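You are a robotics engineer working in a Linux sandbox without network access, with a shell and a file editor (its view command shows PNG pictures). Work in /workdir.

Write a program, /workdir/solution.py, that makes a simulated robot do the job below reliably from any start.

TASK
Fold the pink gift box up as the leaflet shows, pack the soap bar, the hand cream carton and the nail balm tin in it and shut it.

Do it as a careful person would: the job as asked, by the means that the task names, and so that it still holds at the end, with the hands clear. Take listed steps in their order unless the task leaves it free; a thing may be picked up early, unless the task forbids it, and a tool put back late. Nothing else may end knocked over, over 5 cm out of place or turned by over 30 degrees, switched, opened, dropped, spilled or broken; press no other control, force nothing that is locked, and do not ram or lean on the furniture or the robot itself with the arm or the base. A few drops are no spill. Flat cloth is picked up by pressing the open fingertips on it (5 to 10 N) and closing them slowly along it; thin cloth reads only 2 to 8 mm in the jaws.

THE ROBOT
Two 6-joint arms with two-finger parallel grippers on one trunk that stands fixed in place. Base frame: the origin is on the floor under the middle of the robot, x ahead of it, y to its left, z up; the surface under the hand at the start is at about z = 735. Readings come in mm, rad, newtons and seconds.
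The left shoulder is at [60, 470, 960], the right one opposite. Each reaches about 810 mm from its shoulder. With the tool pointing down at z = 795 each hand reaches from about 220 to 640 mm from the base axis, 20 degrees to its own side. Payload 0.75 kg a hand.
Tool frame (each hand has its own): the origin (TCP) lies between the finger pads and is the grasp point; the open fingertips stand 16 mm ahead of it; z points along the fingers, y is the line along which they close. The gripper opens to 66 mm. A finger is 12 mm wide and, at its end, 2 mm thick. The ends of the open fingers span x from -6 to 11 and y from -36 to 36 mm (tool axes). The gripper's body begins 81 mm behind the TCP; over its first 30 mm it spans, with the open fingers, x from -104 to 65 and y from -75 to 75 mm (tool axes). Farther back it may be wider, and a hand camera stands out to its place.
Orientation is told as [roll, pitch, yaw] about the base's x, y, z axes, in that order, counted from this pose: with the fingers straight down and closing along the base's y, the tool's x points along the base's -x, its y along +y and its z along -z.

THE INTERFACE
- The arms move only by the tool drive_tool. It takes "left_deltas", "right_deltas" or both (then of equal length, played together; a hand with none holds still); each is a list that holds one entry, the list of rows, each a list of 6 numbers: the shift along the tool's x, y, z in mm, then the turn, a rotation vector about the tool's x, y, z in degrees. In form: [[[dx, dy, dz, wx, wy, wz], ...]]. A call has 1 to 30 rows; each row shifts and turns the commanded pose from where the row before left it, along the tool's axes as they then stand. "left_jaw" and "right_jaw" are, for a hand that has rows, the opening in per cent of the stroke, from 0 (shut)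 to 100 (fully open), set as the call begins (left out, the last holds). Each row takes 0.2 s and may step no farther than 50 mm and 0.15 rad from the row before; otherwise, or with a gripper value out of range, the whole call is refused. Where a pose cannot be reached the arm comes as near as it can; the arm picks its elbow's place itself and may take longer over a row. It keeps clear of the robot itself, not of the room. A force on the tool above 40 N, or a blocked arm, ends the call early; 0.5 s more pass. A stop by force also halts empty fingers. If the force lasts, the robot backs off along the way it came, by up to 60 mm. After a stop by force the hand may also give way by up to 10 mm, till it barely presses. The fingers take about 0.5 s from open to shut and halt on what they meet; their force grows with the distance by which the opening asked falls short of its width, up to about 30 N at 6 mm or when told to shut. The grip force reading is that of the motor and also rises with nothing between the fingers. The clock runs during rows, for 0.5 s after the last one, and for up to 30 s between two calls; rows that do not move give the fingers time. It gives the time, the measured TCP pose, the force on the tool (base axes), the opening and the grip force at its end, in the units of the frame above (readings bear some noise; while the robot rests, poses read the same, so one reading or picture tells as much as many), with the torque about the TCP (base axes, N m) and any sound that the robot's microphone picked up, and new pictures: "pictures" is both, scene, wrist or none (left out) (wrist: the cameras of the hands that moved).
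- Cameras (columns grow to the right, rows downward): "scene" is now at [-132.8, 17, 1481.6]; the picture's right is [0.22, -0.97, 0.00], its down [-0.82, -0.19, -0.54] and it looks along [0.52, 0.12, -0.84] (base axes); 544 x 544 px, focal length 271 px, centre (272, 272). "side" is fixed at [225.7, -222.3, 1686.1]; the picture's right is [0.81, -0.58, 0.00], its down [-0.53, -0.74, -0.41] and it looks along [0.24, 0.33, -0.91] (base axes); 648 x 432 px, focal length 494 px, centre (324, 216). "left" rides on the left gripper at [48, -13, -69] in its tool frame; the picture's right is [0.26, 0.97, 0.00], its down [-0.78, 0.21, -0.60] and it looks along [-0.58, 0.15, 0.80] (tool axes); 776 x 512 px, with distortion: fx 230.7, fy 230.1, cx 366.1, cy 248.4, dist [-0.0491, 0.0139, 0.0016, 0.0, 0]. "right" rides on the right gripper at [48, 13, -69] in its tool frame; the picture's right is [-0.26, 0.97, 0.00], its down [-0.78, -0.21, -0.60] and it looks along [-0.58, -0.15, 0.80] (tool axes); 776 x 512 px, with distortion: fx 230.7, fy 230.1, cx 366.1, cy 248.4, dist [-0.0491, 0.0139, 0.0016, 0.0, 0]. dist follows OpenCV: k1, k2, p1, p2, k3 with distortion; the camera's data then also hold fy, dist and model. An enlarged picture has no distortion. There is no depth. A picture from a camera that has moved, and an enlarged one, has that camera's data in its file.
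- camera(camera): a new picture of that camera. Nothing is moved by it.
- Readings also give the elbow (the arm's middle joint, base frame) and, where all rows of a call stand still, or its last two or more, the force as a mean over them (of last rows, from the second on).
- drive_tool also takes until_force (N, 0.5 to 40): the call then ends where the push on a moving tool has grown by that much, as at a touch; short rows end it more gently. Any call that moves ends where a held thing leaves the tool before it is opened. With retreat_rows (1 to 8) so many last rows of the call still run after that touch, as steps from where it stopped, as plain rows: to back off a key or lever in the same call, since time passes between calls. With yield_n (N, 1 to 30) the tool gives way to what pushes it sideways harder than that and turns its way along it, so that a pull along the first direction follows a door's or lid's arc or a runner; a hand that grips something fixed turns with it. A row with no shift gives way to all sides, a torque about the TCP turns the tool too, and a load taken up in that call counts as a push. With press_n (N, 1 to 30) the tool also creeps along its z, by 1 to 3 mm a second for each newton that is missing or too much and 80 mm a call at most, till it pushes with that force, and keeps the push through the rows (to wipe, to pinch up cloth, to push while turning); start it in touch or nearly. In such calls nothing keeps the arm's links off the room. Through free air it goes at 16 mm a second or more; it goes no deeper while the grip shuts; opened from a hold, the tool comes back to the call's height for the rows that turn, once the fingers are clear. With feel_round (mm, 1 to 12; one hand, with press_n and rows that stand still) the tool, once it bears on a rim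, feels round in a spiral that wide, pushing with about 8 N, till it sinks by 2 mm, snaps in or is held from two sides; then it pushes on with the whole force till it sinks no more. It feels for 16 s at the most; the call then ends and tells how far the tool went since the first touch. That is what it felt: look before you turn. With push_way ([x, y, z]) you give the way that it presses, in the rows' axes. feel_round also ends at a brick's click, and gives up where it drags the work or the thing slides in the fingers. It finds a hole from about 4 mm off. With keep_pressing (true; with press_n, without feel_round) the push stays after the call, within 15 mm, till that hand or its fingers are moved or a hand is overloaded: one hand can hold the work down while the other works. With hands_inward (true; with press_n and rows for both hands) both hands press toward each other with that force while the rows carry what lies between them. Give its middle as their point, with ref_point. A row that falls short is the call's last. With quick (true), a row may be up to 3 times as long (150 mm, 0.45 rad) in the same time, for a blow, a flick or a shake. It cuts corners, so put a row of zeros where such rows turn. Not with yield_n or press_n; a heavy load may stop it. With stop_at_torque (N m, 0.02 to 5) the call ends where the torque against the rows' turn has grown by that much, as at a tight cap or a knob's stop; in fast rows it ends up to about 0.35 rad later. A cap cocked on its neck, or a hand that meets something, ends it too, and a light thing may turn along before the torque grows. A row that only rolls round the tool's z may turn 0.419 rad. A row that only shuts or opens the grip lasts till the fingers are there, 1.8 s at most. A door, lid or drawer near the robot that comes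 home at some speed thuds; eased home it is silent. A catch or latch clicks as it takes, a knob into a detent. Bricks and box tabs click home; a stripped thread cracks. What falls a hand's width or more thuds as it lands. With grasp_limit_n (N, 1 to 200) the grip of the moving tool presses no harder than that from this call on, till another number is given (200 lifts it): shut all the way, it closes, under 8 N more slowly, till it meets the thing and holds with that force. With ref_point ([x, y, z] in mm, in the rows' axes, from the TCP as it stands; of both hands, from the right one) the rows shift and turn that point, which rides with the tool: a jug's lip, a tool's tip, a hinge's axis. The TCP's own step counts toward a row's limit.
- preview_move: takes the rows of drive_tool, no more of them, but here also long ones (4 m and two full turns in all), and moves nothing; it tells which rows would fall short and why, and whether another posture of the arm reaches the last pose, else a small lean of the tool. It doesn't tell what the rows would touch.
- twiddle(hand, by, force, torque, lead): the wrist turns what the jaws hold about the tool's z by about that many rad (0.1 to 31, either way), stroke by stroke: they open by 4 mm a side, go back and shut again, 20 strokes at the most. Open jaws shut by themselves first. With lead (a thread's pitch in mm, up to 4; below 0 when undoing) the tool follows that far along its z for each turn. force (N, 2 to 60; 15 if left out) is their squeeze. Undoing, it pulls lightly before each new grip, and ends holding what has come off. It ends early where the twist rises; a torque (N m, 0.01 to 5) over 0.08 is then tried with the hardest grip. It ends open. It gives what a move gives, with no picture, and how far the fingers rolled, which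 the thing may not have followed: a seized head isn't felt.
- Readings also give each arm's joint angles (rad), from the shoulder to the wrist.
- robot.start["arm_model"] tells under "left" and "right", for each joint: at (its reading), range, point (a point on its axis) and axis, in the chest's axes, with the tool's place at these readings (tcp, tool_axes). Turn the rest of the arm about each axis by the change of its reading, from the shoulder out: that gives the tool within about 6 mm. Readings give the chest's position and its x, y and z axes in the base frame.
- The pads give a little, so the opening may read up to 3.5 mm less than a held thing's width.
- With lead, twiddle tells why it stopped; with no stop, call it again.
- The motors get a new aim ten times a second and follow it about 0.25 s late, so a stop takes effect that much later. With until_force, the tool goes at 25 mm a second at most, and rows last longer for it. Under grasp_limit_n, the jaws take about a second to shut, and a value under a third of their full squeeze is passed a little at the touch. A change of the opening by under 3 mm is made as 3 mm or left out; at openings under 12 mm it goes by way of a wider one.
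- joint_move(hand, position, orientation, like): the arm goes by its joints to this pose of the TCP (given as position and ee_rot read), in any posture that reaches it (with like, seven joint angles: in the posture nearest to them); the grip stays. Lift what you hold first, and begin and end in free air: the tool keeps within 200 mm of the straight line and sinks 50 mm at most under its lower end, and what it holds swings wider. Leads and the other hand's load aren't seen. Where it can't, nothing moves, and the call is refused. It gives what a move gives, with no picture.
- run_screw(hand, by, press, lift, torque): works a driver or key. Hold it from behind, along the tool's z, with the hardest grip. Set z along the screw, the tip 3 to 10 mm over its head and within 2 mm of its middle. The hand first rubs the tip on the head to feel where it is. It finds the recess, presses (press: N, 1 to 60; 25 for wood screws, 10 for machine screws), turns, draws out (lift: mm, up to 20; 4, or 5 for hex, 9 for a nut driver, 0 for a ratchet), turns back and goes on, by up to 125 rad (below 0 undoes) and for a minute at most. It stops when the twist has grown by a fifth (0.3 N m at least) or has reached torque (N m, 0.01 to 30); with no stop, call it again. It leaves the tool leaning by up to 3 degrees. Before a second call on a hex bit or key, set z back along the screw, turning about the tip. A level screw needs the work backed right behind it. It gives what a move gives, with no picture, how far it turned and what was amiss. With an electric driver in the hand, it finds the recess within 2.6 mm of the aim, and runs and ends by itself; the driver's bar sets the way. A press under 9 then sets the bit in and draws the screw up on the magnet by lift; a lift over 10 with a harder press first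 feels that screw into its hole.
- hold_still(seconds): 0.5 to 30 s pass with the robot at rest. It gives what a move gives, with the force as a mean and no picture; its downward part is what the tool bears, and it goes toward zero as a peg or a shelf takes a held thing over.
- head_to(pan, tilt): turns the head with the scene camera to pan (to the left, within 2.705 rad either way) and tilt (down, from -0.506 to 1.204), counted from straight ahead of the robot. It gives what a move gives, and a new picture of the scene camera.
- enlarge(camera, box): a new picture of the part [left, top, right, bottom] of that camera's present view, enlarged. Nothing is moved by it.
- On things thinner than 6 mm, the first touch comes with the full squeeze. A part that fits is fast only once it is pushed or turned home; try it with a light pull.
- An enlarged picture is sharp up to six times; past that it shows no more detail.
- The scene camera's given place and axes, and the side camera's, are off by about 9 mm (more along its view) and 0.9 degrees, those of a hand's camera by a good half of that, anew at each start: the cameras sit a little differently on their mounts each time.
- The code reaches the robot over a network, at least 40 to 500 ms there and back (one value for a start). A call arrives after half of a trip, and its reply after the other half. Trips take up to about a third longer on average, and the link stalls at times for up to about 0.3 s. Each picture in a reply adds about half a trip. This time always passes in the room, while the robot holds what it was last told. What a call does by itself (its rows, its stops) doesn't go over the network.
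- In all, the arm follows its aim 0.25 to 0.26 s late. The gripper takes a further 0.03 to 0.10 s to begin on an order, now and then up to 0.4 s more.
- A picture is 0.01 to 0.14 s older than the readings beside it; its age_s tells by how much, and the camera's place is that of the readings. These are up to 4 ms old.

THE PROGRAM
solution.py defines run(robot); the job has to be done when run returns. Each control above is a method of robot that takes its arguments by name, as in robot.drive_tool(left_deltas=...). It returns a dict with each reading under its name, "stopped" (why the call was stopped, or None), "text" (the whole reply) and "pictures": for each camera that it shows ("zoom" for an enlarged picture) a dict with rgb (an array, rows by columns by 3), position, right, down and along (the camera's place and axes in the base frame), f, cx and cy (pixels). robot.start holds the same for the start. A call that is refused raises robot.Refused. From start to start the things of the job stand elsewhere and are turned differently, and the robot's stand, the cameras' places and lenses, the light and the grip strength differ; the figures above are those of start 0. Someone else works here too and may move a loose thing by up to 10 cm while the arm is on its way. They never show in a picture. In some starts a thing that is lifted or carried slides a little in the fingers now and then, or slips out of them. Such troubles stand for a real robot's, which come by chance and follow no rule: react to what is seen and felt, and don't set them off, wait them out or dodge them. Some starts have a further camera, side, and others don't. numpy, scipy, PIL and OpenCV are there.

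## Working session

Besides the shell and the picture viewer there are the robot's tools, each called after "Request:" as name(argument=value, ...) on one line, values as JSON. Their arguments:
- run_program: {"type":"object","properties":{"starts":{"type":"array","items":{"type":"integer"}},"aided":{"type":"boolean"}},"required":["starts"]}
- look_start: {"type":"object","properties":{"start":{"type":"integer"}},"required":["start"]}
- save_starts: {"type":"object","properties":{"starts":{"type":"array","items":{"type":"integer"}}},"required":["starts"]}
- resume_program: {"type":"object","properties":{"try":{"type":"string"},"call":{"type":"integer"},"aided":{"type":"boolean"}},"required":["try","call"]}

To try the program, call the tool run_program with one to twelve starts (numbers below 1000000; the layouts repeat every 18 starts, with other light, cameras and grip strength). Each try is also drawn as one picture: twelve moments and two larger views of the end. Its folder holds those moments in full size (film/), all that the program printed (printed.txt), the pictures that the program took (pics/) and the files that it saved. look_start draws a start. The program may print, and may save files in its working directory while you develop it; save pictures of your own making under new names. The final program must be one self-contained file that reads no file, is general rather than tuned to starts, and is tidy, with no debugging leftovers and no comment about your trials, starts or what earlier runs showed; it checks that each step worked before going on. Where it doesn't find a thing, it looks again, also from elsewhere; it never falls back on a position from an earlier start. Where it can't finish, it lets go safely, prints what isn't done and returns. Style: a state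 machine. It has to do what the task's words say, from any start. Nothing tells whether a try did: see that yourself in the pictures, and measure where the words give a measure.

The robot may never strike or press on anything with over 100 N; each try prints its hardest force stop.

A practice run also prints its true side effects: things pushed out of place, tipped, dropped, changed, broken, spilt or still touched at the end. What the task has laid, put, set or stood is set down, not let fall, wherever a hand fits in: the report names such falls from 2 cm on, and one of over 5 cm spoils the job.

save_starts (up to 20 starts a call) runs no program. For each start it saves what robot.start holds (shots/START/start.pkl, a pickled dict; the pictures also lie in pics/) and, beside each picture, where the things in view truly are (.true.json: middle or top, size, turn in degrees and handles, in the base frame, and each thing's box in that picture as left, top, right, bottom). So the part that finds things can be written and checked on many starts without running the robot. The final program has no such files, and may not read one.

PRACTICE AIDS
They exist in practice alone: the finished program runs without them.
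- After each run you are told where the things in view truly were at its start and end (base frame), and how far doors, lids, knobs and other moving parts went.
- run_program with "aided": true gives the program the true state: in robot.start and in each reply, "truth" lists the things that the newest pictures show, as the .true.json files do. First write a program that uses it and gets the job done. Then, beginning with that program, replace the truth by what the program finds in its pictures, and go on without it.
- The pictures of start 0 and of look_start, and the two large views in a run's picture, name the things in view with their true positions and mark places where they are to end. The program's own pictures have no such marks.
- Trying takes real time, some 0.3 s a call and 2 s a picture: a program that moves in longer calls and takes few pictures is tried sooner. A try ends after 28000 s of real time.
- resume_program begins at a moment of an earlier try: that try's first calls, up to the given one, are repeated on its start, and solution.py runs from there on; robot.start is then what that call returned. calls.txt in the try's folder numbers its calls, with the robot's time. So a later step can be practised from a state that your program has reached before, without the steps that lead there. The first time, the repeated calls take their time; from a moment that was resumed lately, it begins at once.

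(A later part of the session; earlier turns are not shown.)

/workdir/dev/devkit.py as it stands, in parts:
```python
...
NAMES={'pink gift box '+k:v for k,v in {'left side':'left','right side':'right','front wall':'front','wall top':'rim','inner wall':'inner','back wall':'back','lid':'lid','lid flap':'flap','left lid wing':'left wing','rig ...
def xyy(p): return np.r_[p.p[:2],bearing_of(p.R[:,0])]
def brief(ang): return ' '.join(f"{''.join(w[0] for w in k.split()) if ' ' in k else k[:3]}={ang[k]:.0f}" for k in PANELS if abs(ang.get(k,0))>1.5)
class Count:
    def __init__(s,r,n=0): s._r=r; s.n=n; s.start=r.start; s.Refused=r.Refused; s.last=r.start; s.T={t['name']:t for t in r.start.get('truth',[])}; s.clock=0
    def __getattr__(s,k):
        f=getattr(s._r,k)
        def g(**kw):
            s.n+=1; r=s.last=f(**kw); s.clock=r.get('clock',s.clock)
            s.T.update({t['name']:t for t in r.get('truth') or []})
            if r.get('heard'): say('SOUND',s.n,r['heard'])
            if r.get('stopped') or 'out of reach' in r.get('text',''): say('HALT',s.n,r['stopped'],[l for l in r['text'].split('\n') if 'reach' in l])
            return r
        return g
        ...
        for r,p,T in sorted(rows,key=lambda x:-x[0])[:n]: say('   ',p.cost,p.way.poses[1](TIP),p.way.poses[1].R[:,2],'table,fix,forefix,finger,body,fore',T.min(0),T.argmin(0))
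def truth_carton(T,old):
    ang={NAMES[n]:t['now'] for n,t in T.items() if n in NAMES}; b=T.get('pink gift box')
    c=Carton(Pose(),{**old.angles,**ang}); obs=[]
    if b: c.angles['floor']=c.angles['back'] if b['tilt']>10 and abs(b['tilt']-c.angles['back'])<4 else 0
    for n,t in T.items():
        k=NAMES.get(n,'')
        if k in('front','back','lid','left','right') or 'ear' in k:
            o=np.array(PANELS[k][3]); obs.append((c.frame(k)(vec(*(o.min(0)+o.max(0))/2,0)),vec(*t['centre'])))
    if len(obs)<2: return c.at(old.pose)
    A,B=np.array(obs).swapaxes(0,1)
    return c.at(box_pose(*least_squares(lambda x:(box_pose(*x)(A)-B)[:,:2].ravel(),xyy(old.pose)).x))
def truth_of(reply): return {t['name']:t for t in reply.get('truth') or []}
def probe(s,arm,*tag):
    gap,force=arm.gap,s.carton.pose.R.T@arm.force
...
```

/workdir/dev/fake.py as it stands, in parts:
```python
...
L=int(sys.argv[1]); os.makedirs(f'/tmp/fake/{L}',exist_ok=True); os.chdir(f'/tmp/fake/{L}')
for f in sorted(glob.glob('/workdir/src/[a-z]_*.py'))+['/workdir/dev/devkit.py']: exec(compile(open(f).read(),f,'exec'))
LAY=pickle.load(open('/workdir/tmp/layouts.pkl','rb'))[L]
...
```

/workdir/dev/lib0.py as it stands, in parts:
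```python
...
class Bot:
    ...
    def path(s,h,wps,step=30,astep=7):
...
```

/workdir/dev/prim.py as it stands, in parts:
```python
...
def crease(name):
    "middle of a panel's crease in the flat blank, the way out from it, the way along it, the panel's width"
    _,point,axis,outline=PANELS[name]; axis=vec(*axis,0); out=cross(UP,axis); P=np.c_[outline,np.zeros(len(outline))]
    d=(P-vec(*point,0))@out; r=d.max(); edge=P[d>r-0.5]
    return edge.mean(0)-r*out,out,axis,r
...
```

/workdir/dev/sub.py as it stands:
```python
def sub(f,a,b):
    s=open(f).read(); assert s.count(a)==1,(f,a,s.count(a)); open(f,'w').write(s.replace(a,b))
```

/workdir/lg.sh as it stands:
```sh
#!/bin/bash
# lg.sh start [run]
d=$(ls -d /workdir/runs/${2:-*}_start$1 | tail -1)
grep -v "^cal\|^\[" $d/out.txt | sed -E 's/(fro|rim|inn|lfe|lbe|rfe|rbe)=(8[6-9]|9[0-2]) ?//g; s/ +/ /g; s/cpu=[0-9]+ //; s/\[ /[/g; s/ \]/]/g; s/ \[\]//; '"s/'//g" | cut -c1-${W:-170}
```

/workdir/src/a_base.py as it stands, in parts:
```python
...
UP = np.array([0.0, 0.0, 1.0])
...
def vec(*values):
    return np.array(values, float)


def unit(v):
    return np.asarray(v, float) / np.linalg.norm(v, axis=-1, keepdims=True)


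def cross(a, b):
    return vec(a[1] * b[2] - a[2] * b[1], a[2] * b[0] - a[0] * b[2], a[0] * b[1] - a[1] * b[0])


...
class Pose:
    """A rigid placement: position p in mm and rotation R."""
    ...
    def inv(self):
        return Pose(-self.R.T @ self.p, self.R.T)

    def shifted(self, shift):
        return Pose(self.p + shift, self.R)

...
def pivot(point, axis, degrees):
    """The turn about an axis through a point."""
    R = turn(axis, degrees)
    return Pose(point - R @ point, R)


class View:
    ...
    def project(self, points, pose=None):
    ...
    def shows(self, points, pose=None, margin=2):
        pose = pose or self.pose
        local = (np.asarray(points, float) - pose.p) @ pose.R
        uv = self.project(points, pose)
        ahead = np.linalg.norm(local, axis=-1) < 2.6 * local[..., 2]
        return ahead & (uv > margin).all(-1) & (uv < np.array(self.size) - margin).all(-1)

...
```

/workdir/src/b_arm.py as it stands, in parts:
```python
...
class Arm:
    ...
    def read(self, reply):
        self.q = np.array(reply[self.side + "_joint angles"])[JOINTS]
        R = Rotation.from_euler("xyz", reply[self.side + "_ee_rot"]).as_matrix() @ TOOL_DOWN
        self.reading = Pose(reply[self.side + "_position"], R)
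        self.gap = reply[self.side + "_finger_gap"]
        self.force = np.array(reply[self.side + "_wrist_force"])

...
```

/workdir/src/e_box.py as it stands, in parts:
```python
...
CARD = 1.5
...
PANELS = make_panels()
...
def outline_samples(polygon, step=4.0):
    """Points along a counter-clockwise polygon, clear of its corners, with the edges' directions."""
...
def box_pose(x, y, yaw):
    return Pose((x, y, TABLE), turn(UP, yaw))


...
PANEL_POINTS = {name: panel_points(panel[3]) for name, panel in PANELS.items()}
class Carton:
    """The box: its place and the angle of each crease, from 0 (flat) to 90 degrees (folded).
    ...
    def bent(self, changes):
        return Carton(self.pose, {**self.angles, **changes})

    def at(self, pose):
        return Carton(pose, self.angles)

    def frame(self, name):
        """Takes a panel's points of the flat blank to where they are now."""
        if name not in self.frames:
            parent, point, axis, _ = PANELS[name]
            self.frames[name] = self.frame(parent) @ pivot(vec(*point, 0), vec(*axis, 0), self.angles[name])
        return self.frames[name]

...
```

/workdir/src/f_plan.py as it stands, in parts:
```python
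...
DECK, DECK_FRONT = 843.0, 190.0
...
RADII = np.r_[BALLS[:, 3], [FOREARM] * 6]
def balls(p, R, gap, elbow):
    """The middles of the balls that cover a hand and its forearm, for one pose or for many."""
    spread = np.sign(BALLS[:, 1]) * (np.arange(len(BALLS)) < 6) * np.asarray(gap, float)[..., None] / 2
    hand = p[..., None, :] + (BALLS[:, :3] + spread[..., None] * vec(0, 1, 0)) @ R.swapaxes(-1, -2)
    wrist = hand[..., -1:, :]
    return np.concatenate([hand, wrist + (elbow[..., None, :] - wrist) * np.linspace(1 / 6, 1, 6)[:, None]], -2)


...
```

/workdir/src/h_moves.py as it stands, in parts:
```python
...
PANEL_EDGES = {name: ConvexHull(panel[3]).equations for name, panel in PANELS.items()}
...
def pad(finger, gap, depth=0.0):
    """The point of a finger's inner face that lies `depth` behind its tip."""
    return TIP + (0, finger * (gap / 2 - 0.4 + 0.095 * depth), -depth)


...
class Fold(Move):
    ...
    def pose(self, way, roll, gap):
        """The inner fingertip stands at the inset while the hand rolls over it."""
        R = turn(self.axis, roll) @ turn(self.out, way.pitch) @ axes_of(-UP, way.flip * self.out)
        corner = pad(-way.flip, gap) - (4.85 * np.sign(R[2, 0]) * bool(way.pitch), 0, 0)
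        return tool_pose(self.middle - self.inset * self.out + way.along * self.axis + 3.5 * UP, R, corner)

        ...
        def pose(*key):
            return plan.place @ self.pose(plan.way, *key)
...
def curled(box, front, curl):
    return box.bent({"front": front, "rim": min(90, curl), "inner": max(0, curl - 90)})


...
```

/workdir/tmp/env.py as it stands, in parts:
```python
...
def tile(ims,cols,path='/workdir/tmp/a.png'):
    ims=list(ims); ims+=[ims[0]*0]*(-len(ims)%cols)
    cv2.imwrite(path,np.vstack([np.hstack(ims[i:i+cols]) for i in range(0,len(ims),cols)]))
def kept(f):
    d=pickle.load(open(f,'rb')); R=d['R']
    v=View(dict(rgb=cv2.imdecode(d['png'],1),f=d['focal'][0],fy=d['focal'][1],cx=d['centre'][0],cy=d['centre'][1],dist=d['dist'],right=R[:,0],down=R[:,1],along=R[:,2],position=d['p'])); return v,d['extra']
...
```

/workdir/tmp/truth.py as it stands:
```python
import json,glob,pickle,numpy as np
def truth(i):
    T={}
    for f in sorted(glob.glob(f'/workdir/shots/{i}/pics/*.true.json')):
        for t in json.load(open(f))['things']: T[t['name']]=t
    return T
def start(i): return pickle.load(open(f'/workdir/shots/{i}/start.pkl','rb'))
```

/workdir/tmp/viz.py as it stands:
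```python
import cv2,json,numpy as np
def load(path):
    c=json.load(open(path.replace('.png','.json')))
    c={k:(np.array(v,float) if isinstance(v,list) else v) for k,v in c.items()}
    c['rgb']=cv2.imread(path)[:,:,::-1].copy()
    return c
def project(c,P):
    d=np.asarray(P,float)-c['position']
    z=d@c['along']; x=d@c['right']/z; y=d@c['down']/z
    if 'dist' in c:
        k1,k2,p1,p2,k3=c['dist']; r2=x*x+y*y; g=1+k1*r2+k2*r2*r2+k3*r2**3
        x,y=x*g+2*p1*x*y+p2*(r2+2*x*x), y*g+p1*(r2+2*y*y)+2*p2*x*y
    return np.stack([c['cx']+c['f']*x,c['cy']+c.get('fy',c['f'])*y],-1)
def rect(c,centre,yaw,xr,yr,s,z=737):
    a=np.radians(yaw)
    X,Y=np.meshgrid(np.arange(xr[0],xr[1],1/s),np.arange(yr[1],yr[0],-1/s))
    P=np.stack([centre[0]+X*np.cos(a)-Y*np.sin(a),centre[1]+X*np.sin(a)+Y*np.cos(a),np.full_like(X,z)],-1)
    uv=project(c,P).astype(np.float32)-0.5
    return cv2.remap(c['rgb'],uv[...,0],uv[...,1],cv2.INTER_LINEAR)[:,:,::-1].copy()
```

```bash
cd /workdir; for s in 0 3 4 7; do echo == $s; ./lg.sh $s | grep -v "costs\|File\|\^\|^ *self\.\|^ *if\|^ *try\|^tray" | sed -E 's/cost [0-9.]+ tight [0-9.]+ //; s/ tilt 0.0//; s/\(array\(\[.*\]\), /(/' | cut -c1-130; done
```

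```text
== 0
 -> moved [0. 0. -0.] tilt 0 
 47 t=93 fold the left left {along: 30, pitch: 12, flip: 1} [-109.5 25.3 3.4] [0. -0.2 -1.]
stroke 9.0 0 60.5 60.2 True
stroke 9.0 18.6 56.1 55.3 True
stroke 9.0 30.3 50.8 37.6 True
 -> moved [4.9 -2. -3.6] tilt 0 lef=73 lfe=-11
 76 t=172 fold the right right {along: 30, pitch: 12, flip: -1} [109.5 -25.3 3.4] [-0. 0.2 -1.]
stroke 8.2 0 59.7 60.4 True
stroke 8.2 18.3 55.5 54.7 True
stroke 8.2 29.8 50.3 35.9 True
 -> moved [-0.6 0.5 0.4] tilt 0 lef=43 lfe=-2
 107 t=247 fold the left left {along: 0, pitch: 12, flip: 1} [-91.1 -4.7 3.4] [0. -0.2 -1.]
 bent 28.4 16.8 gap 9.4 F [-3.8 1. 26.1] | (0) lef=144 lfe=-10 lbe=-8 rig=46
 -> moved [6.2 -0.9 -3.] tilt 0 lef=85 lfe=-5
 136 t=297 fold the right right {along: 30, pitch: 12, flip: -1} [109.5 -25.3 3.4] [-0. 0.2 -1.]
stroke 6.3 0 57.8 41.0 False
stroke 6.3 4 57.3 40.8 False
stroke 6.3 4 57.3 40.5 False
stroke 6.3 4 57.3 43.0 True
stroke 6.3 20.0 52.9 36.4 True
 -> moved [-1. -0.7 1.] tilt 0 lef=84 lfe=-5
 180 t=393 fold the right right {along: 30, pitch: 12, flip: -1} [109.5 -25.3 3.4] [-0. 0.2 -1.]
stroke 7.5 0 59.0 43.0 False
stroke 7.5 4 58.5 43.4 False
stroke 7.5 4 58.5 44.2 True
stroke 7.5 20.5 53.9 38.2 True
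 -> moved [-1. 1.6 0.7] tilt 0 lef=84 lfe=-5
 218 t=475 fold the right right {along: 30, pitch: 12, flip: -1} [109.5 -25.3 3.4] [-0. 0.2 -1.]
stroke 8.2 0 59.7 43.5 False
stroke 8.2 4 59.2 43.4 False
stroke 8.2 4 59.2 42.5 False
stroke 8.2 4 59.2 42.2 False
stroke 8.2 4 59.2 42.7 False
 -> moved [0.9 -0.1 0.6] tilt 0 lef=84 lfe=-5
Traceback (most recent call last):
RuntimeError: too many tries

== 3
 -> moved [0. 0. -0.] tilt 0 
 46 t=88 fold the left left {along: 30, pitch: 0, flip: 1} [-109.5 30. 2.4] [0. 0. -1.]
stroke 7.3 0 58.8 58.3 True
stroke 7.3 18.0 54.7 52.6 True
stroke 7.3 29.2 49.7 33.7 True
 -> moved [2.2 -2.1 -1.4] tilt 0 lef=46
 76 t=163 fold the right right {along: 0, pitch: 12, flip: -1} [109.5 4.7 3.4] [-0. 0.2 -1.]
stroke 10.3 0.1 61.8 62.5 True
stroke 10.3 19.2 57.3 59.0 True
stroke 10.3 31.3 51.6 52.6 True
 -> moved [-0.7 -4. 1.6] tilt 0 lef=45 rig=31
 104 t=237 fold the right right {along: 0, pitch: 12, flip: -1} [104.6 4.7 3.4] [-0. 0.2 -1.]
stroke 14.3 31.4 55.5 40.9 True
 -> moved [1.5 -3.1 0.3] tilt 0 lef=45 rig=48
 121 t=271 fold the right right {along: 0, pitch: 12, flip: -1} [91.1 4.7 3.4] [-0. 0.2 -1.]
 bent 27.8 16.4 gap 11.0 F [0.3 0.4 21.2] | (0) lef=45 rig=148 rfe=-17 rbe=-17
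 -> moved [-1.3 -3.7 0.1] tilt 0 lef=45 rig=88 rfe=-3
 148 t=318 fold the left left {along: 0, pitch: 24, flip: 1} [-91.1 -4.4 4.3] [0. -0.4 -0.9]
 bent 28.5 16.9 gap 11.2 F [-5.6 -0.4 27.] | (0) lef=148 lfe=-24 lbe=-24 rig=88 rfe=-3 rbe=-4
 -> moved [6. 2.4 -1.4] tilt 0 lef=87 lbe=-9 rig=87 rfe=-3
 177 t=367 fold the left back ear left {} [-93.3 93.6 36.4] [0. 0. -1.]
 177 t=367 hold the box down right {} [66.8 -154.6 8.2] [-0.4 -0.2 -0.9]
clamped 0.7
 top gap 0.7 F [1.4 3.5 -1.5] | (1) lef=88 lfe=-9 lbe=146 rig=87 rfe=-3
 -> moved [0.9 3.2 -0.9] tilt 0 lef=88 rig=87 rfe=-3
 199 t=418 fold the right front ear right {} [89.7 -93.9 36.6] [-0. 0. -1.]
 199 t=418 hold the box down left {} [-30.2 150.4 6.5] [0. 0. -1.]
clamped 0.7
 top gap 0.7 F [0.3 1.9 0.1] | (1) bac=-2 lid=2 rig=88 rfe=147 rbe=-4
 -> moved [1.6 -0.1 -0.1] tilt 0 lef=88 rig=88 
 222 t=470 fold the right back ear right {} [87.4 94. 36.7] [-0. 0.2 -1.]
 222 t=470 hold the box down left {} [-66.7 145.7 8.7] [0.2 -0.4 -0.9]
clamped 0.7
 top gap 0.7 F [-0.8 0.8 -3.] | (0) bac=-5 lid=5 lef=88 rig=88 rbe=149
 -> moved [0.3 -0.1 -0.4] tilt 0 lef=88 rig=88 
 244 t=525 fold the right back ear right {} [87.1 94. 36.7] [-0. 0.2 -1.]
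 244 t=525 hold the box down left {} [-63.4 148.8 8.2] [0.2 -0.4 -0.9]
clamped 0.0
 top gap 0.0 F [-0.2 1.8 -1.] | (0) lef=88 rig=82 rbe=152
 -> moved [1.4 -0.1 -0.2] tilt 0 lef=88 rig=84 
Traceback (most recent call last):
RuntimeError: too many tries

== 4
 -> moved [0. 0. 0.] tilt 0 
 47 t=89 fold the left left {along: 30, pitch: 0, flip: 1} [-109.5 30. 2.4] [0. 0. -1.]
stroke 10.9 0 62.4 61.1 True
stroke 10.9 19.3 57.7 55.8 True
stroke 10.9 31.6 51.9 37.2 True
 -> moved [1.6 -2.5 -2.8] tilt 0 lef=46
 76 t=162 fold the left left {along: 0, pitch: 12, flip: 1} [-91.1 -4.7 3.4] [0. -0.2 -1.]
HALT 88 stopped in row 3 (left hand): the force on the tool passed its limit at 40 N (the readings are from after the stop); the c
TROUBLE 88 the left hand was stopped: stopped in row 3 (left hand): the force on the tool passed its limit at 40 N (the readings a
 -> moved [6.3 6.1 -3.] tilt 0 lef=49 lfe=-4
 92 t=188 fold the left left {along: 0, pitch: 0, flip: 1} [-91.1 0. 2.4] [0. 0. -1.]
 bent 25.7 15.3 gap 11.5 F [-2.4 -0.7 26.1] | (0) lef=149 lfe=-27 lbe=-27
 -> moved [4. 0.4 0.2] tilt 0 lef=88 lfe=-11 lbe=-11
station [363. 140. -60.] 0.4 4.3 0.1 1664
station [339. 140. -76.] 0.4 2.0 0.2 1664
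 121 t=233 move the box left {} [-87.3 0. 36.7] [0. 0. -1.]
 121 t=233 hold the box down right {} [303.6 -20.2 9.] [0. 0. -1.]
clamped 0.9
 -> moved [-65.1 44.7 -15.9] tilt 0 lef=87 lfe=-11 lbe=-11
 137 t=267 fold the right left {along: 0, pitch: -12, flip: -1} [109.5 -4.7 3.4] [-0. -0.2 -1.]
stroke 6.5 0 58.0 58.0 True
stroke 6.5 17.6 54.0 52.1 True
stroke 6.5 28.7 49.2 45.3 True
stroke 6.5 36.4 44.8 30.7 True
 -> moved [-5.2 -0.4 -1.3] tilt 0 lef=87 lfe=-11 lbe=-11
 174 t=359 fold the right left {along: 0, pitch: -12, flip: -1} [109.5 -4.7 3.4] [-0. -0.2 -1.]
stroke 8.6 0 60.1 45.9 True
stroke 8.6 18.5 55.8 40.6 True
 -> moved [-7.3 -0.5 0.1] tilt 0 lef=87 lfe=-11 lbe=-11
 199 t=411 fold the right left {along: 0, pitch: -12, flip: -1} [109.5 -4.7 3.4] [-0. -0.2 -1.]
stroke 9.6 0 61.1 47.1 True
stroke 9.6 18.8 56.6 42.2 True
 -> moved [-8.3 -0.6 -0.4] tilt 0 lef=87 lfe=-11 lbe=-11
 224 t=465 fold the right left {along: 0, pitch: -12, flip: -1} [109.5 -4.7 3.4] [-0. -0.2 -1.]
stroke 8.9 0 60.4 46.2 True
stroke 8.9 18.6 56.1 41.9 True
 -> moved [-5.6 -0.7 -0.5] tilt 0 lef=86 lfe=-11 lbe=-11
Traceback (most recent call last):
RuntimeError: too many tries

== 7
 -> moved [0. 0. 0.] tilt 0 
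 46 t=112 fold the right left {along: 0, pitch: 24, flip: 1} [109.6 4.4 4.3] [-0. 0.4 -0.9]
stroke 8.2 0 59.7 54.2 True
stroke 8.2 18.3 55.5 49.6 True
HALT 66 stopped in row 5 (left hand): the held thing left the tool; the commanded pose is now the measured one
stroke 8.2 33.7 48.1 48.1 True
 -> moved [-15.9 -3.1 -0.1] tilt 0 rig=16
 76 t=209 fold the right left {along: 0, pitch: 24, flip: 1} [108.3 4.4 4.3] [-0. 0.4 -0.9]
stroke 9.5 16.0 57.6 56.8 True
stroke 9.5 28.9 52.0 44.4 True
HALT 91 stopped in row 7 (left hand): the held thing left the tool; the commanded pose is now the measured one
 -> moved [-12.3 -0.1 2.1] tilt 0 rig=41
 100 t=274 fold the right left {along: -30, pitch: 24, flip: 1} [91.1 34.4 4.3] [-0. 0.4 -0.9]
 bent 25.1 14.9 gap 6.1 F [3.1 -0.8 19.9] | (0) rig=139 rfe=-3 rbe=-3
 -> moved [-7.3 -0.2 0.2] tilt 0 rig=80
 130 t=339 fold the right left {along: -30, pitch: 12, flip: 1} [91.1 34.7 3.4] [-0. 0.2 -1.]
 bent 28.7 17.1 gap 6.4 F [1.1 -0.6 18.5] | (0) rig=139 rfe=-2 rbe=-2
 -> moved [-10.1 -1. -0.1] tilt 0 rig=82
Traceback (most recent call last):
RuntimeError: too many tries
```

```bash
cd /workdir; sed -n '84,90p' runs/046_start4/calls.txt | cut -c1-250; ls runs/046_start3/*.pkl | xargs -n1 basename | tr '\n' ' '; python3 - <<'E'
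import sys; sys.path.insert(0,'tmp')
from env import *
fs=[sorted(glob.glob(f'runs/046_start{s}/look_*.pkl'))[k] for s,k in ((0,2),(3,-1),(4,-1),(7,-1))]
ims=[kept(f)[0].rgb[...,::-1] for f in fs]; print(ims[0].shape)
tile(ims,2)
E
```

```text
84 174.7 s drive_tool
85 176.0 s drive_tool
86 177.3 s drive_tool
87 178.6 s drive_tool
88 179.8 s drive_tool
89 181.2 s drive_tool
90 183.6 s drive_tool
ck_fold_ears_177.pkl ck_fold_side_walls_46.pkl hover_0048.pkl hover_0078.pkl hover_0106.pkl hover_0123.pkl hover_0150.pkl hover_0183.pkl hover_0205.pkl hover_0228.pkl hover_0250.pkl look_0045.pkl look_0076.pkl look_0104.pkl look_0121.pkl look_0148.pkl look_0177.pkl look_0199.pkl look_0222.pkl look_0244.pkl look_0266.pkl things_0046.pkl (544, 544, 3)
```

View /workdir/tmp/a.png

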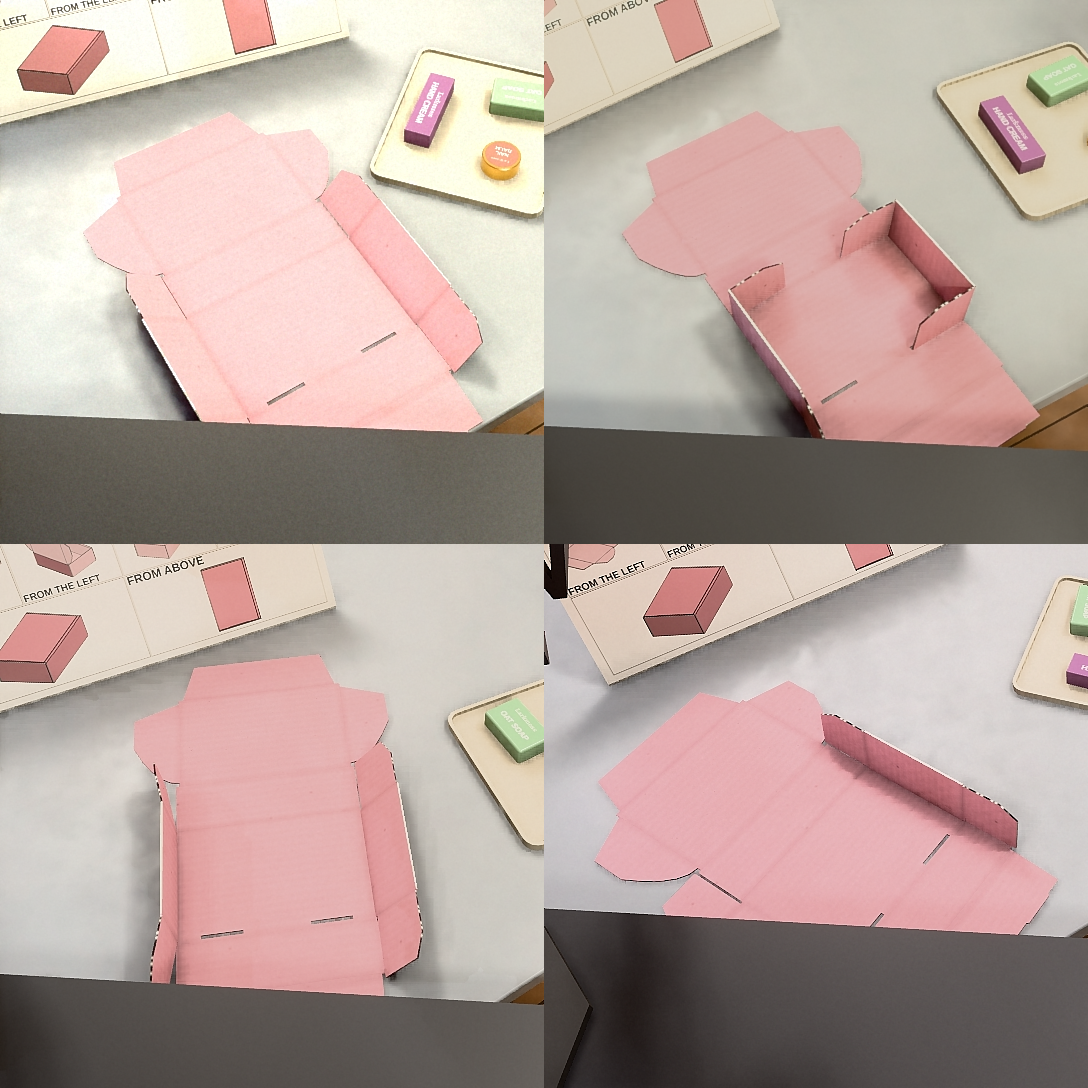

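```bash
cd /workdir; cat > src/j_track.py <<'E'


# ---------------------------------------------------------------- following the box in the pictures

def edge_samples(name):
    """Points on a panel's cut edges and on its own crease, a step onward from each, and which lie on the crease."""
    points, directions = outline_samples(np.array(PANELS[name][3], float))

    def on_crease(panel):
        _, point, axis, outline = PANELS[panel]
        along = np.array(outline) @ axis
        return (np.abs((points - point) @ axis[::-1]) < 0.1) & (along.min() < points @ axis) & (points @ axis < along.max())
    own = ~np.any([on_crease(child) & (PANELS[child][0] == name) for child in PANELS], axis=0)
    return np.pad(np.stack([points, points + directions], 1)[own], ((0, 0), (0, 0), (0, 1))), on_crease(name)[own]


EDGE_SAMPLES = {name: edge_samples(name) for name in PANELS if name != "floor"}
FACE_SAMPLES = {name: points[(points[:, :2] @ PANEL_EDGES[name][:, :2].T + PANEL_EDGES[name][:, 2] < -4).all(1)][::2]
                for name, points in PANEL_POINTS.items()}
CREASES = [name for name in PANELS if name not in ("floor", "inner")]


def with_crease(carton, name, angle):
    """The rim's two creases count as one, and a box that lies on its back rocks with the back crease."""
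    if name == "rim":
        return curled(carton, carton.angles["front"], min(angle, 180))
    return carton.bent({"floor": angle, name: angle} if name == "back" and carton.angles["floor"] else {name: angle})


def crease_of(carton, name):
    return carton.angles[name] + (name == "rim") * carton.angles["inner"]


class Tracker:
    """Fits the box's place and creases to the edges and the pink of one picture."""

    def __init__(self, view, bulks):
        self.view, self.eye, self.balls = view, view.pose.p, np.vstack(bulks) - view.pose.p
        down, right = np.gradient(np.log(view.smooth + 20), axis=(0, 1))
        tensor = cv2.GaussianBlur(np.dstack([(right ** 2 - down ** 2).sum(2), (2 * right * down).sum(2),
                                             (right ** 2 + down ** 2).sum(2)]), (0, 0), 0.9)
        strength = np.sqrt(tensor[..., 2:]) + 1e-6
        grain = tensor[..., :2] / strength / (strength + max(0.02, 2 * np.median(strength)))
        low, high = np.percentile(view.pink, (25, 93))
        self.sharp = np.dstack([grain, np.clip((view.pink - low) / (high - low) / 0.25 - 1, 0, 1)])
        self.soft = cv2.GaussianBlur(self.sharp, (0, 0), 3.5) * np.float32([2, 2, 1])

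    def unhidden(self, points):
        """Which points are in the picture and behind neither the platform nor an arm."""
        rays = points - self.eye
        over_deck = self.eye[0] + rays[:, 0] * np.minimum(1, (DECK - self.eye[2]) / rays[:, 2])
        along = unit(rays) @ self.balls.T
        behind = (self.balls ** 2).sum(1) - along ** 2 < (np.resize(RADII, len(self.balls)) + 6) ** 2
        return self.view.shows(points) & (over_deck > DECK_FRONT + 6) & ~behind.any(1)

    def features(self, carton):
        """The edge points that the camera should see, each with its step onward, and points on the faces."""
        inside = {name: (self.eye - carton.frame(name).p) @ carton.frame(name).R[:, 2] > 0 for name in PANELS}
        edges = []
        for name, (samples, on_crease) in EDGE_SAMPLES.items():
            sharp = carton.angles[name] > 25 and not (inside[name] and inside[PANELS[name][0]])
            edges.append(carton.frame(name)(samples[~on_crease | sharp]))
        edges = np.vstack(edges)
        edges = edges[self.unhidden(edges[:, 0])]
        for name, sides in PANEL_EDGES.items():
            back = carton.frame(name).inv()
            points, eye = back(edges[:, 0]), back(self.eye)
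            hits = points[:, :2] + (eye - points)[:, :2] * (points[:, 2:] / (points[:, 2:] - eye[2]))
            edges = edges[(points[:, 2] * np.sign(eye[2]) > -0.5) | (hits @ sides[:, :2].T + sides[:, 2] > 1.5).any(1)]
        faces = np.vstack([carton.frame(name)(points) for name, points in FACE_SAMPLES.items()])
        return edges, faces[self.unhidden(faces)]

    def support(self, edges, faces, image):
        """For each edge point, how clearly an edge runs its way there, and for each face point, how pink it is."""
        def sample(uv):
            return cv2.remap(image, np.float32(uv - 0.5).reshape(-1, uv.shape[-2], 2), None, cv2.INTER_LINEAR)
        uv = self.view.project(edges)
        x, y = np.moveaxis(unit(uv[..., 1, :] - uv[..., 0, :] + 1e-9), -1, 0)
        grain = sample(uv[..., 0, :])
        return grain[..., 0] * (y * y - x * x) - grain[..., 1] * 2 * x * y, sample(self.view.project(faces))[..., 2]

    def score(self, carton):
        edges, faces = self.features(carton)
        if min(len(edges), len(faces)) < 5:
            return -np.inf
        lines, pinks = self.support(edges, faces, self.sharp)
        lengths = np.linalg.norm(np.cross(edges[:, 1] - edges[:, 0], unit(edges[:, 0] - self.eye)), axis=1)
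        return ((lines - 0.2) * lengths).sum() + 0.3 * (pinks - 1).sum()

    def agreement(self, carton):
        """The share of the expected edges that the picture shows."""
        edges, faces = self.features(carton)
        return (self.support(edges, faces, self.sharp)[0] > 0.35).mean() if min(len(edges), len(faces)) > 20 else 0.0

    def slide(self, carton, reach, step, image):
        """The best place on a grid of shifts and turns; a turn counts by its way 150 mm from the middle."""
        edges, faces = self.features(carton)
        if min(len(edges), len(faces)) < 5:
            return carton
        edges, faces = edges[::1 + 2 * (step > 3)], faces[::4]
        steps = np.arange(-reach, reach + step / 2, step)
        shifts, best = np.array(list(product(steps, steps, [0]))), (-np.inf, None)
        for way in steps:
            spin = pivot(edges[:, 0].mean(0), UP, np.degrees(way / 150))
            lines, pinks = self.support(spin(edges) + shifts[:, None, None], spin(faces) + shifts[:, None], image)
            scores = lines.mean(1) + 0.3 * pinks.mean(1)
            best = max(best, (scores.max(), spin.shifted(shifts[scores.argmax()])), key=lambda fit: fit[0])
        return carton.at(best[1] @ carton.pose)

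    def place(self, carton, reach=0):
        if reach:
            carton = self.slide(carton, reach, 5, self.soft)
        return self.slide(self.slide(carton, 4.5, 1.5, self.sharp), 1.2, 0.3, self.sharp)

    def bend(self, carton, name, reach):
        """The best angle of one crease; it takes some evidence to move it far."""
        start = crease_of(carton, name)
        for angles in (np.arange(-reach, reach + 1, 2), np.arange(-1.5, 1.6, 0.5)):
            angles = angles + crease_of(carton, name)
            carton = max((with_crease(carton, name, angle) for angle in angles[(angles > -30) & (angles < 181)]),
                         key=lambda bent: self.score(bent) - 1.5 * np.log1p(((crease_of(bent, name) - start) / 8) ** 2))
        return carton

    def fit(self, guess, loose, reach):
        """The box near a guess, where the `loose` creases may stand at any angle."""
        carton = self.place(guess, reach)
        for name in loose:
            carton = self.bend(carton, name, 70)
        for name in CREASES:
            carton = self.bend(carton, name, 14)
        return self.place(carton)
E
cat > tmp/trk.py <<'E'
import sys,time; sys.path.insert(0,'/workdir/tmp')
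from env import *
src=open('/workdir/dev/devkit.py').read()
for nm,end in (('NAMES=','\ndef xyy'),('def brief','\nclass Count'),('def truth_carton','\ndef truth_of')): a=src.index(nm); exec(src[a:src.index(end,a)])
def draw(t,c,im=None,col=(255,0,0)):
    im=t.view.rgb[...,::-1].copy() if im is None else im; e,f=t.features(c); l=t.support(e,f,t.sharp)[0][0]
    for p,s in zip(t.view.project(e[:,0]),l): cv2.circle(im,tuple(np.int32((p-.5)*16)),12,(0,160,0) if s>.35 else col,-1,cv2.LINE_AA,4)
    return im
def load_shot(f):
    v,x=kept(f); old=Carton(box_pose(*x['box'][0]),x['box'][1]); M=Pose(*x['M']); T=x.get('TT',x['T'])
    tr=truth_carton(T,old.at(M.inv()@old.pose)); tr=tr.at(M@tr.pose)
    return Tracker(v,x['balls']),old,tr,[NAMES[n] for n in T if n in NAMES],x
E
cat > tmp/t1.py <<'E'
from trk import *
ims=[]
for d in sys.argv[1:]:
  c=None
  for f in sorted(glob.glob(f'/workdir/runs/{d}/look_*.pkl')):
    t,old,tr,known,x=load_shot(f); c=c or old; w=x['what'][9:]; t0=time.time()
    if 'move' in x['what']: c=c.at(tr.pose.shifted(vec(8,5,0)))
    if w in PANELS: c=c.bent({w:87 if 'ear' in w or c.angles[w]>39 else 44})
    c=t.fit(c,[w] if w in PANELS else [],25)
    print(d[-2:],f[-8:-4],xyy(tr.pose.inv()@c.pose),'%.2f %.1fs'%(t.agreement(c),time.time()-t0),brief(c.angles),'| err',brief({k:c.angles[k]-tr.angles[k] for k in known}))
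  ims.append(draw(t,c))
tile(ims,2)
E
cd tmp; python3 t1.py 046_start{0,3,4,7}
```

```text
t0 0046 [0.7 1.1 0.1] 0.90 0.6s  | err 
t0 0076 [1.5 1.6 0.2] 0.80 0.8s lef=71 | err lef=-2 lfe=11
t0 0107 [1.7 1.9 0.4] 0.83 0.8s fro=2 rim=-2 lef=80 rig=44 | err lef=37 lfe=2
t0 0136 [1.6 1.5 0.5] 0.90 0.8s fro=2 rim=-2 lef=82 rig=48 rbe=-2 | err lef=-2 lfe=5
t0 0180 [2.3 1.  0.8] 0.90 0.9s fro=3 rim=-4 lef=82 rig=110 | err lef=-2 lfe=5 lw=-2 rfe=-2
t0 0218 [2.5 1.1 0.6] 0.88 0.8s fro=4 rim=-6 lef=82 rig=111 rfe=-2 | err lef=-2 lfe=5 rfe=-2
t0 0260 [2.9 0.7 0.9] 0.88 0.8s fro=4 rim=-6 lef=82 rig=112 rfe=-2 | err lef=-2 lfe=5 rfe=-2
t3 0045 [0.9 0.9 0.1] 0.98 0.7s  | err 
t3 0076 [1.  0.9 0. ] 0.93 0.8s lef=44 | err lef=-2
t3 0104 [0.9 1.  0. ] 0.94 0.8s rim=-2 lef=44 rig=35 rbe=-3 | err lef=-2 rig=4
t3 0121 [ 0.2  0.7 -0. ] 0.92 0.8s rim=-3 lef=44 rig=50 rbe=-3 | err rig=2
t3 0148 [ 0.   1.1 -0.1] 0.88 0.8s fro=2 rim=-4 lef=43 rig=116 rfe=-2 | err rim=-4 lef=-2 rig=28
t3 0177 [ 0.1  1.1 -0.1] 0.91 0.8s fro=2 rim=-4 lef=86 lbe=-8 rig=116 rfe=-2 | err rim=-4 lef=-2 rig=29
t3 0199 [1.  0.6 0.1] 0.90 0.9s rim=-6 lef=86 lbe=86 rig=116 rfe=-2 | err rim=-6 rig=29
t3 0222 [1.1 0.9 0.1] 0.85 0.9s rim=-6 lef=86 lbe=86 rig=116 rfe=90 | err rim=-6 rig=28 rfe=3
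t3 0244 [1.5 0.5 0.2] 0.79 0.9s rim=-7 lef=86 lbe=86 rig=116 rfe=92 rbe=84 | err rim=-7 lef=-2 rig=28 rfe=5
t3 0266 [1.3 1.  0.2] 0.78 0.8s rim=-7 lef=86 lbe=86 rig=116 rfe=94 rbe=84 | err rim=-7 lef=-2 rig=32 rfe=7
t4 0046 [0.5 0.7 0. ] 0.95 0.6s rfe=2 | err rfe=2
t4 0076 [1.  0.8 0.2] 0.93 0.8s lef=46 rfe=2 | err rfe=2
t4 0092 [0.3 1.4 0. ] 0.93 0.9s rim=-4 lef=50 rig=-2 rfe=4 | err lfe=4 rfe=3
t4 0121 [ 0.   0.2 -0. ] 0.91 0.9s rim=-4 lef=87 lbe=-10 rig=-4 rfe=6 | err lfe=9 lw=-2 rfe=5
t4 0137 [0.2 0.7 0. ] 0.93 0.7s fro=4 rim=-4 lef=88 lfe=-10 lbe=-10 rig=-2 rfe=5 | err fro=4 rim=-4 lw=-2
t4 0174 [-0.1  0.7  0.1] 0.88 0.9s fro=6 rim=-4 lef=88 lfe=-10 lbe=-10 rig=44 rfe=4 | err fro=6 rim=-4 lef=2
t4 0199 [-0.6  0.8 -0.1] 0.84 0.8s fro=6 rim=-4 lef=90 lfe=-10 lbe=-10 lw=-2 rig=94 rbe=4 | err fro=6 rim=-4 lef=3 lw=-2
t4 0224 [-0.9  0.2 -0.2] 0.88 0.8s fro=3 rim=-4 lef=90 lfe=-10 lbe=-10 lw=-2 rig=94 rbe=4 rw=2 | err fro=3 rim=-4 lef=3 lw=-2
t4 0247 [-0.9  0.3 -0.1] 0.86 0.8s fro=3 rim=-4 lef=90 lfe=-10 lbe=-10 rig=93 rfe=-2 rbe=4 rw=2 | err fro=3 rim=-4 lef=3 lw=-2
t7 0045 [0.8 0.5 0. ] 0.97 0.7s  | err 
t7 0076 [0.4 0.7 0. ] 0.97 0.9s rig=14 | err 
t7 0100 [0.3 1.1 0.1] 0.96 0.8s rig=42 rbe=-3 | err rbe=-3
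t7 0130 [2.6 0.8 0.5] 0.88 0.8s fro=-6 rig=86 rbe=-4 rw=-2 | err fro=-6 rig=6 rbe=-2 rw=-2
t7 0156 [2.4 0.7 0.5] 0.89 0.8s fro=-6 lw=2 rig=86 rbe=-4 | err fro=-6 lw=2 rig=5 rbe=-2 rw=-2
```

```bash
cd /workdir/tmp; cat > t2.py <<'E'
from trk import *
ims=[]
for f in ('046_start3/look_0222','046_start0/look_0180'):
    t,old,tr,known,x=load_shot(f'/workdir/runs/{f}.pkl'); tr=tr.bent({'right':47}) if 'start0' in f else tr
    g=t.sharp; m=np.uint8(255*np.hypot(g[...,0],g[...,1]))
    for im in (draw(t,tr),np.dstack([m]*3)): ims.append(cv2.resize(im[160:400,270:490],None,fx=2,fy=2))
    print([round(t.score(tr.bent({'right':a}))) for a in range(30,130,4)])
tile(ims,2)
E
python3 t2.py
```

```text
[83, 84, 85, 87, 88, 89, 90, 93, 95, 99, 102, 110, 115, 127, 139, 136, 111, 111, 108, 113, 118, 124, 126, 118, 113]
[100, 104, 108, 112, 116, 109, 93, 85, 84, 81, 80, 77, 75, 72, 72, 74, 76, 77, 90, 106, 105, 88, 87, 85, 84]
```

View /workdir/tmp/a.png

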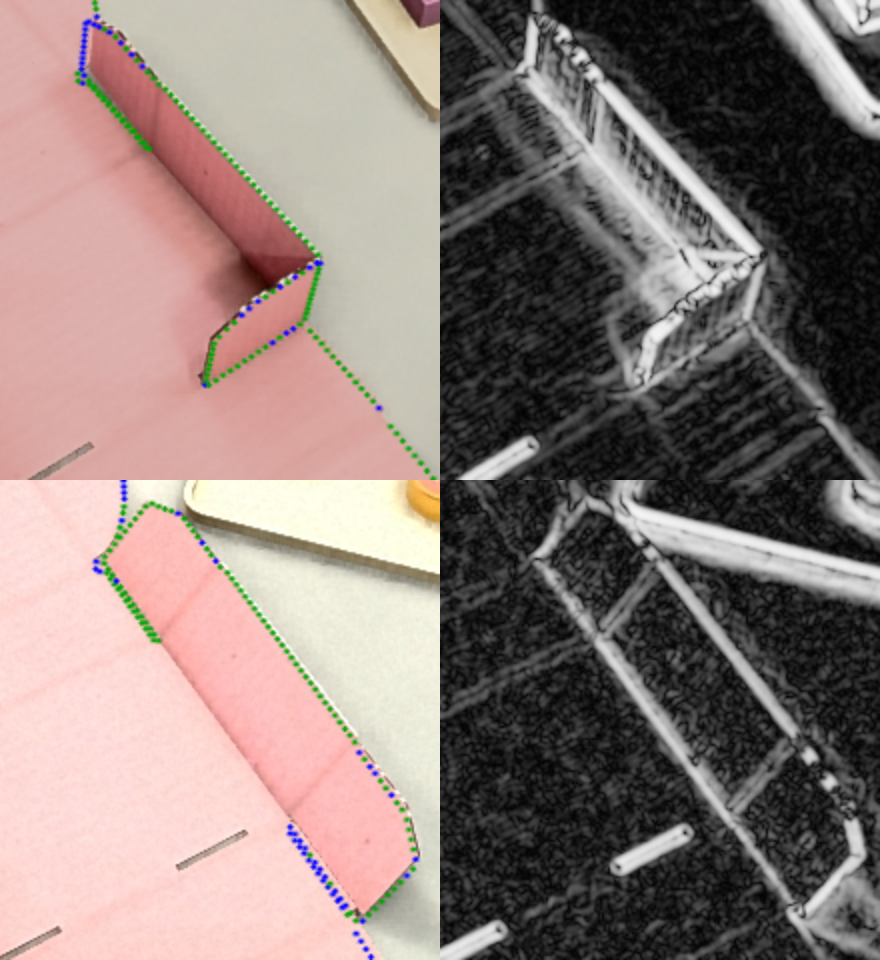

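```bash
cd /workdir; python3 - <<'E'
import sys; sys.path.insert(0,'dev')
from sub import sub
f='src/j_track.py'
sub(f,'''        inside = {name: (self.eye - carton.frame(name).p) @ carton.frame(name).R[:, 2] > 0 for name in PANELS}
''','')
sub(f,'''            sharp = carton.angles[name] > 25 and not (inside[name] and inside[PANELS[name][0]])
            edges.append(carton.frame(name)(samples[~on_crease | sharp]))
''','''            frame = carton.frame(name)
            near_face = np.clip(4 * unit(self.eye - frame(samples[0, 0])) @ frame.R[:, 2], -1, 1) * CARD / 2 * UP
            edges.append(frame(samples[~on_crease | (carton.angles[name] > 25)] + near_face))
''')
sub(f,'''        lengths = np.linalg.norm(np.cross(edges[:, 1] - edges[:, 0], unit(edges[:, 0] - self.eye)), axis=1)
        return ((lines - 0.2) * lengths).sum() + 0.3 * (pinks - 1).sum()''','''        seen = unit(edges[:, 0] - self.eye) * np.linalg.norm(carton.pose.p - self.eye)
        crowd = np.maximum(0, 1 - cdist(seen, seen) / 5).sum(1)
        return ((lines - 0.2) / crowd).sum() + 0.3 * (pinks - 1).sum()''')
E
cd tmp; python3 t1.py 046_start{0,3,4,7} | awk 'NR%2==0' | cut -c1-150
```

```text
t0 0076 [1.  0.6 0.2] 0.80 1.1s lef=72 rfe=3 | err lef=-2 lfe=11
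t0 0136 [ 2.  -0.   0.7] 0.91 1.1s lef=75 lbe=7 rig=48 rbe=-2 | err lef=-10 lfe=5 lbe=7
t0 0218 [ 2.8 -0.4  0.8] 0.90 1.2s fro=-2 lef=74 lbe=6 rig=52 rfe=3 rbe=-2 | err lef=-9 lfe=5 lbe=6 rfe=3
t3 0045 [0.6 0.4 0.1] 0.97 0.9s fro=-2 rfe=2 | err rfe=2
t3 0104 [1.  0.6 0. ] 0.88 1.2s fro=-3 lef=43 lbe=-2 rig=36 rbe=-4 | err lef=-2 lbe=-2 rig=4
t3 0148 [-0.1  0.  -0.1] 0.85 1.1s fro=-2 lef=43 rig=88 rfe=-4 rbe=-5 | err lef=-2
t3 0199 [ 0.7 -0.4  0.1] 0.92 1.1s lef=87 lbe=85 rig=89 rfe=-4 rbe=-6 | err lbe=-2 rig=2
t3 0244 [0.7 0.5 0.1] 0.88 1.4s rim=-2 lef=87 lbe=84 rig=90 rfe=90 rbe=88 | err rim=-2 lbe=-2 rfe=3
t4 0046 [0.2 0.2 0. ] 0.95 1.1s lef=-3 rfe=3 | err lef=-3 rfe=3
t4 0092 [-0.5  0.4 -0.1] 0.90 1.1s rim=-2 lef=50 rig=-2 rfe=6 | err lfe=4 rfe=5
t4 0137 [-0.1  0.4 -0.1] 0.92 1.0s fro=4 rim=-3 lef=88 lfe=-9 lbe=-10 rig=-3 rfe=6 | err fro=4 rim=-3 lfe=2
t4 0199 [-0.8  0.2 -0.1] 0.88 1.1s fro=10 rim=-3 fla=2 lef=88 lfe=-10 lbe=-9 rig=48 rfe=2 rw=2 | err fro=10 rim=-3 lef=2 lbe=2
t4 0247 [-1.2 -0.1 -0.1] 0.91 1.2s fro=12 rim=-3 fla=2 lef=89 lfe=-10 lbe=-9 rig=48 rfe=2 rw=2 | err fro=12 rim=-3 fla=2 lef=3 lbe=2
t7 0076 [0.2 0.5 0. ] 0.97 1.0s rim=4 rig=14 rfe=3 | err 
t7 0130 [2.6 0.1 0.6] 0.89 1.0s fro=-9 rim=3 lw=2 rig=84 rfe=-2 rbe=-4 rw=-2 | err fro=-9 lw=2 rig=4 rbe=-3 rw=-3
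```

```bash
cd /workdir/tmp; cat > t2.py <<'E'
from trk import *
ims=[]
for f in ('046_start7/look_0045','046_start7/look_0130','046_start0/look_0046','046_start0/look_0218'):
    t,old,tr,known,x=load_shot(f'/workdir/runs/{f}.pkl'); tr=tr.bent({'right':47}) if '218' in f else tr
    c=t.fit(tr,[],0); M=Pose(*x['M']); b=x['TT']['pink gift box']
    print(xyy(tr.pose.inv()@c.pose),t.score(tr),t.score(c),'floor truth',b['centre'],b['yaw'],xyy(M.inv()@tr.pose),xyy(M.inv()@c.pose))
E
python3 t2.py
```

```text
[ 0.2 -0.  -0.1] 95.34554757774337 97.22666167070281 floor truth [329.0, 217.0, 736.0] -31.0 [329.2 217.1 -30.6] [329.3 216.9 -30.8]
[-0.4 -0.3 -0.2] 86.84688661918915 90.11151879545348 floor truth [297.0, 232.0, 736.0] -29.0 [296.7 232.  -28.5] [296.2 231.9 -28.7]
[0.6 0.4 0.1] 64.46105739651122 66.67451336339288 floor truth [322.0, 90.0, 736.0] -52.0 [322.5  89.4 -52.3] [323.2  89.2 -52.2]
[2.2 0.  0.7] 67.42004341349987 92.10913202652019 floor truth [328.0, 80.0, 736.0] -56.0 [326.5  81.6 -56.8] [327.8  79.8 -56.1]
```

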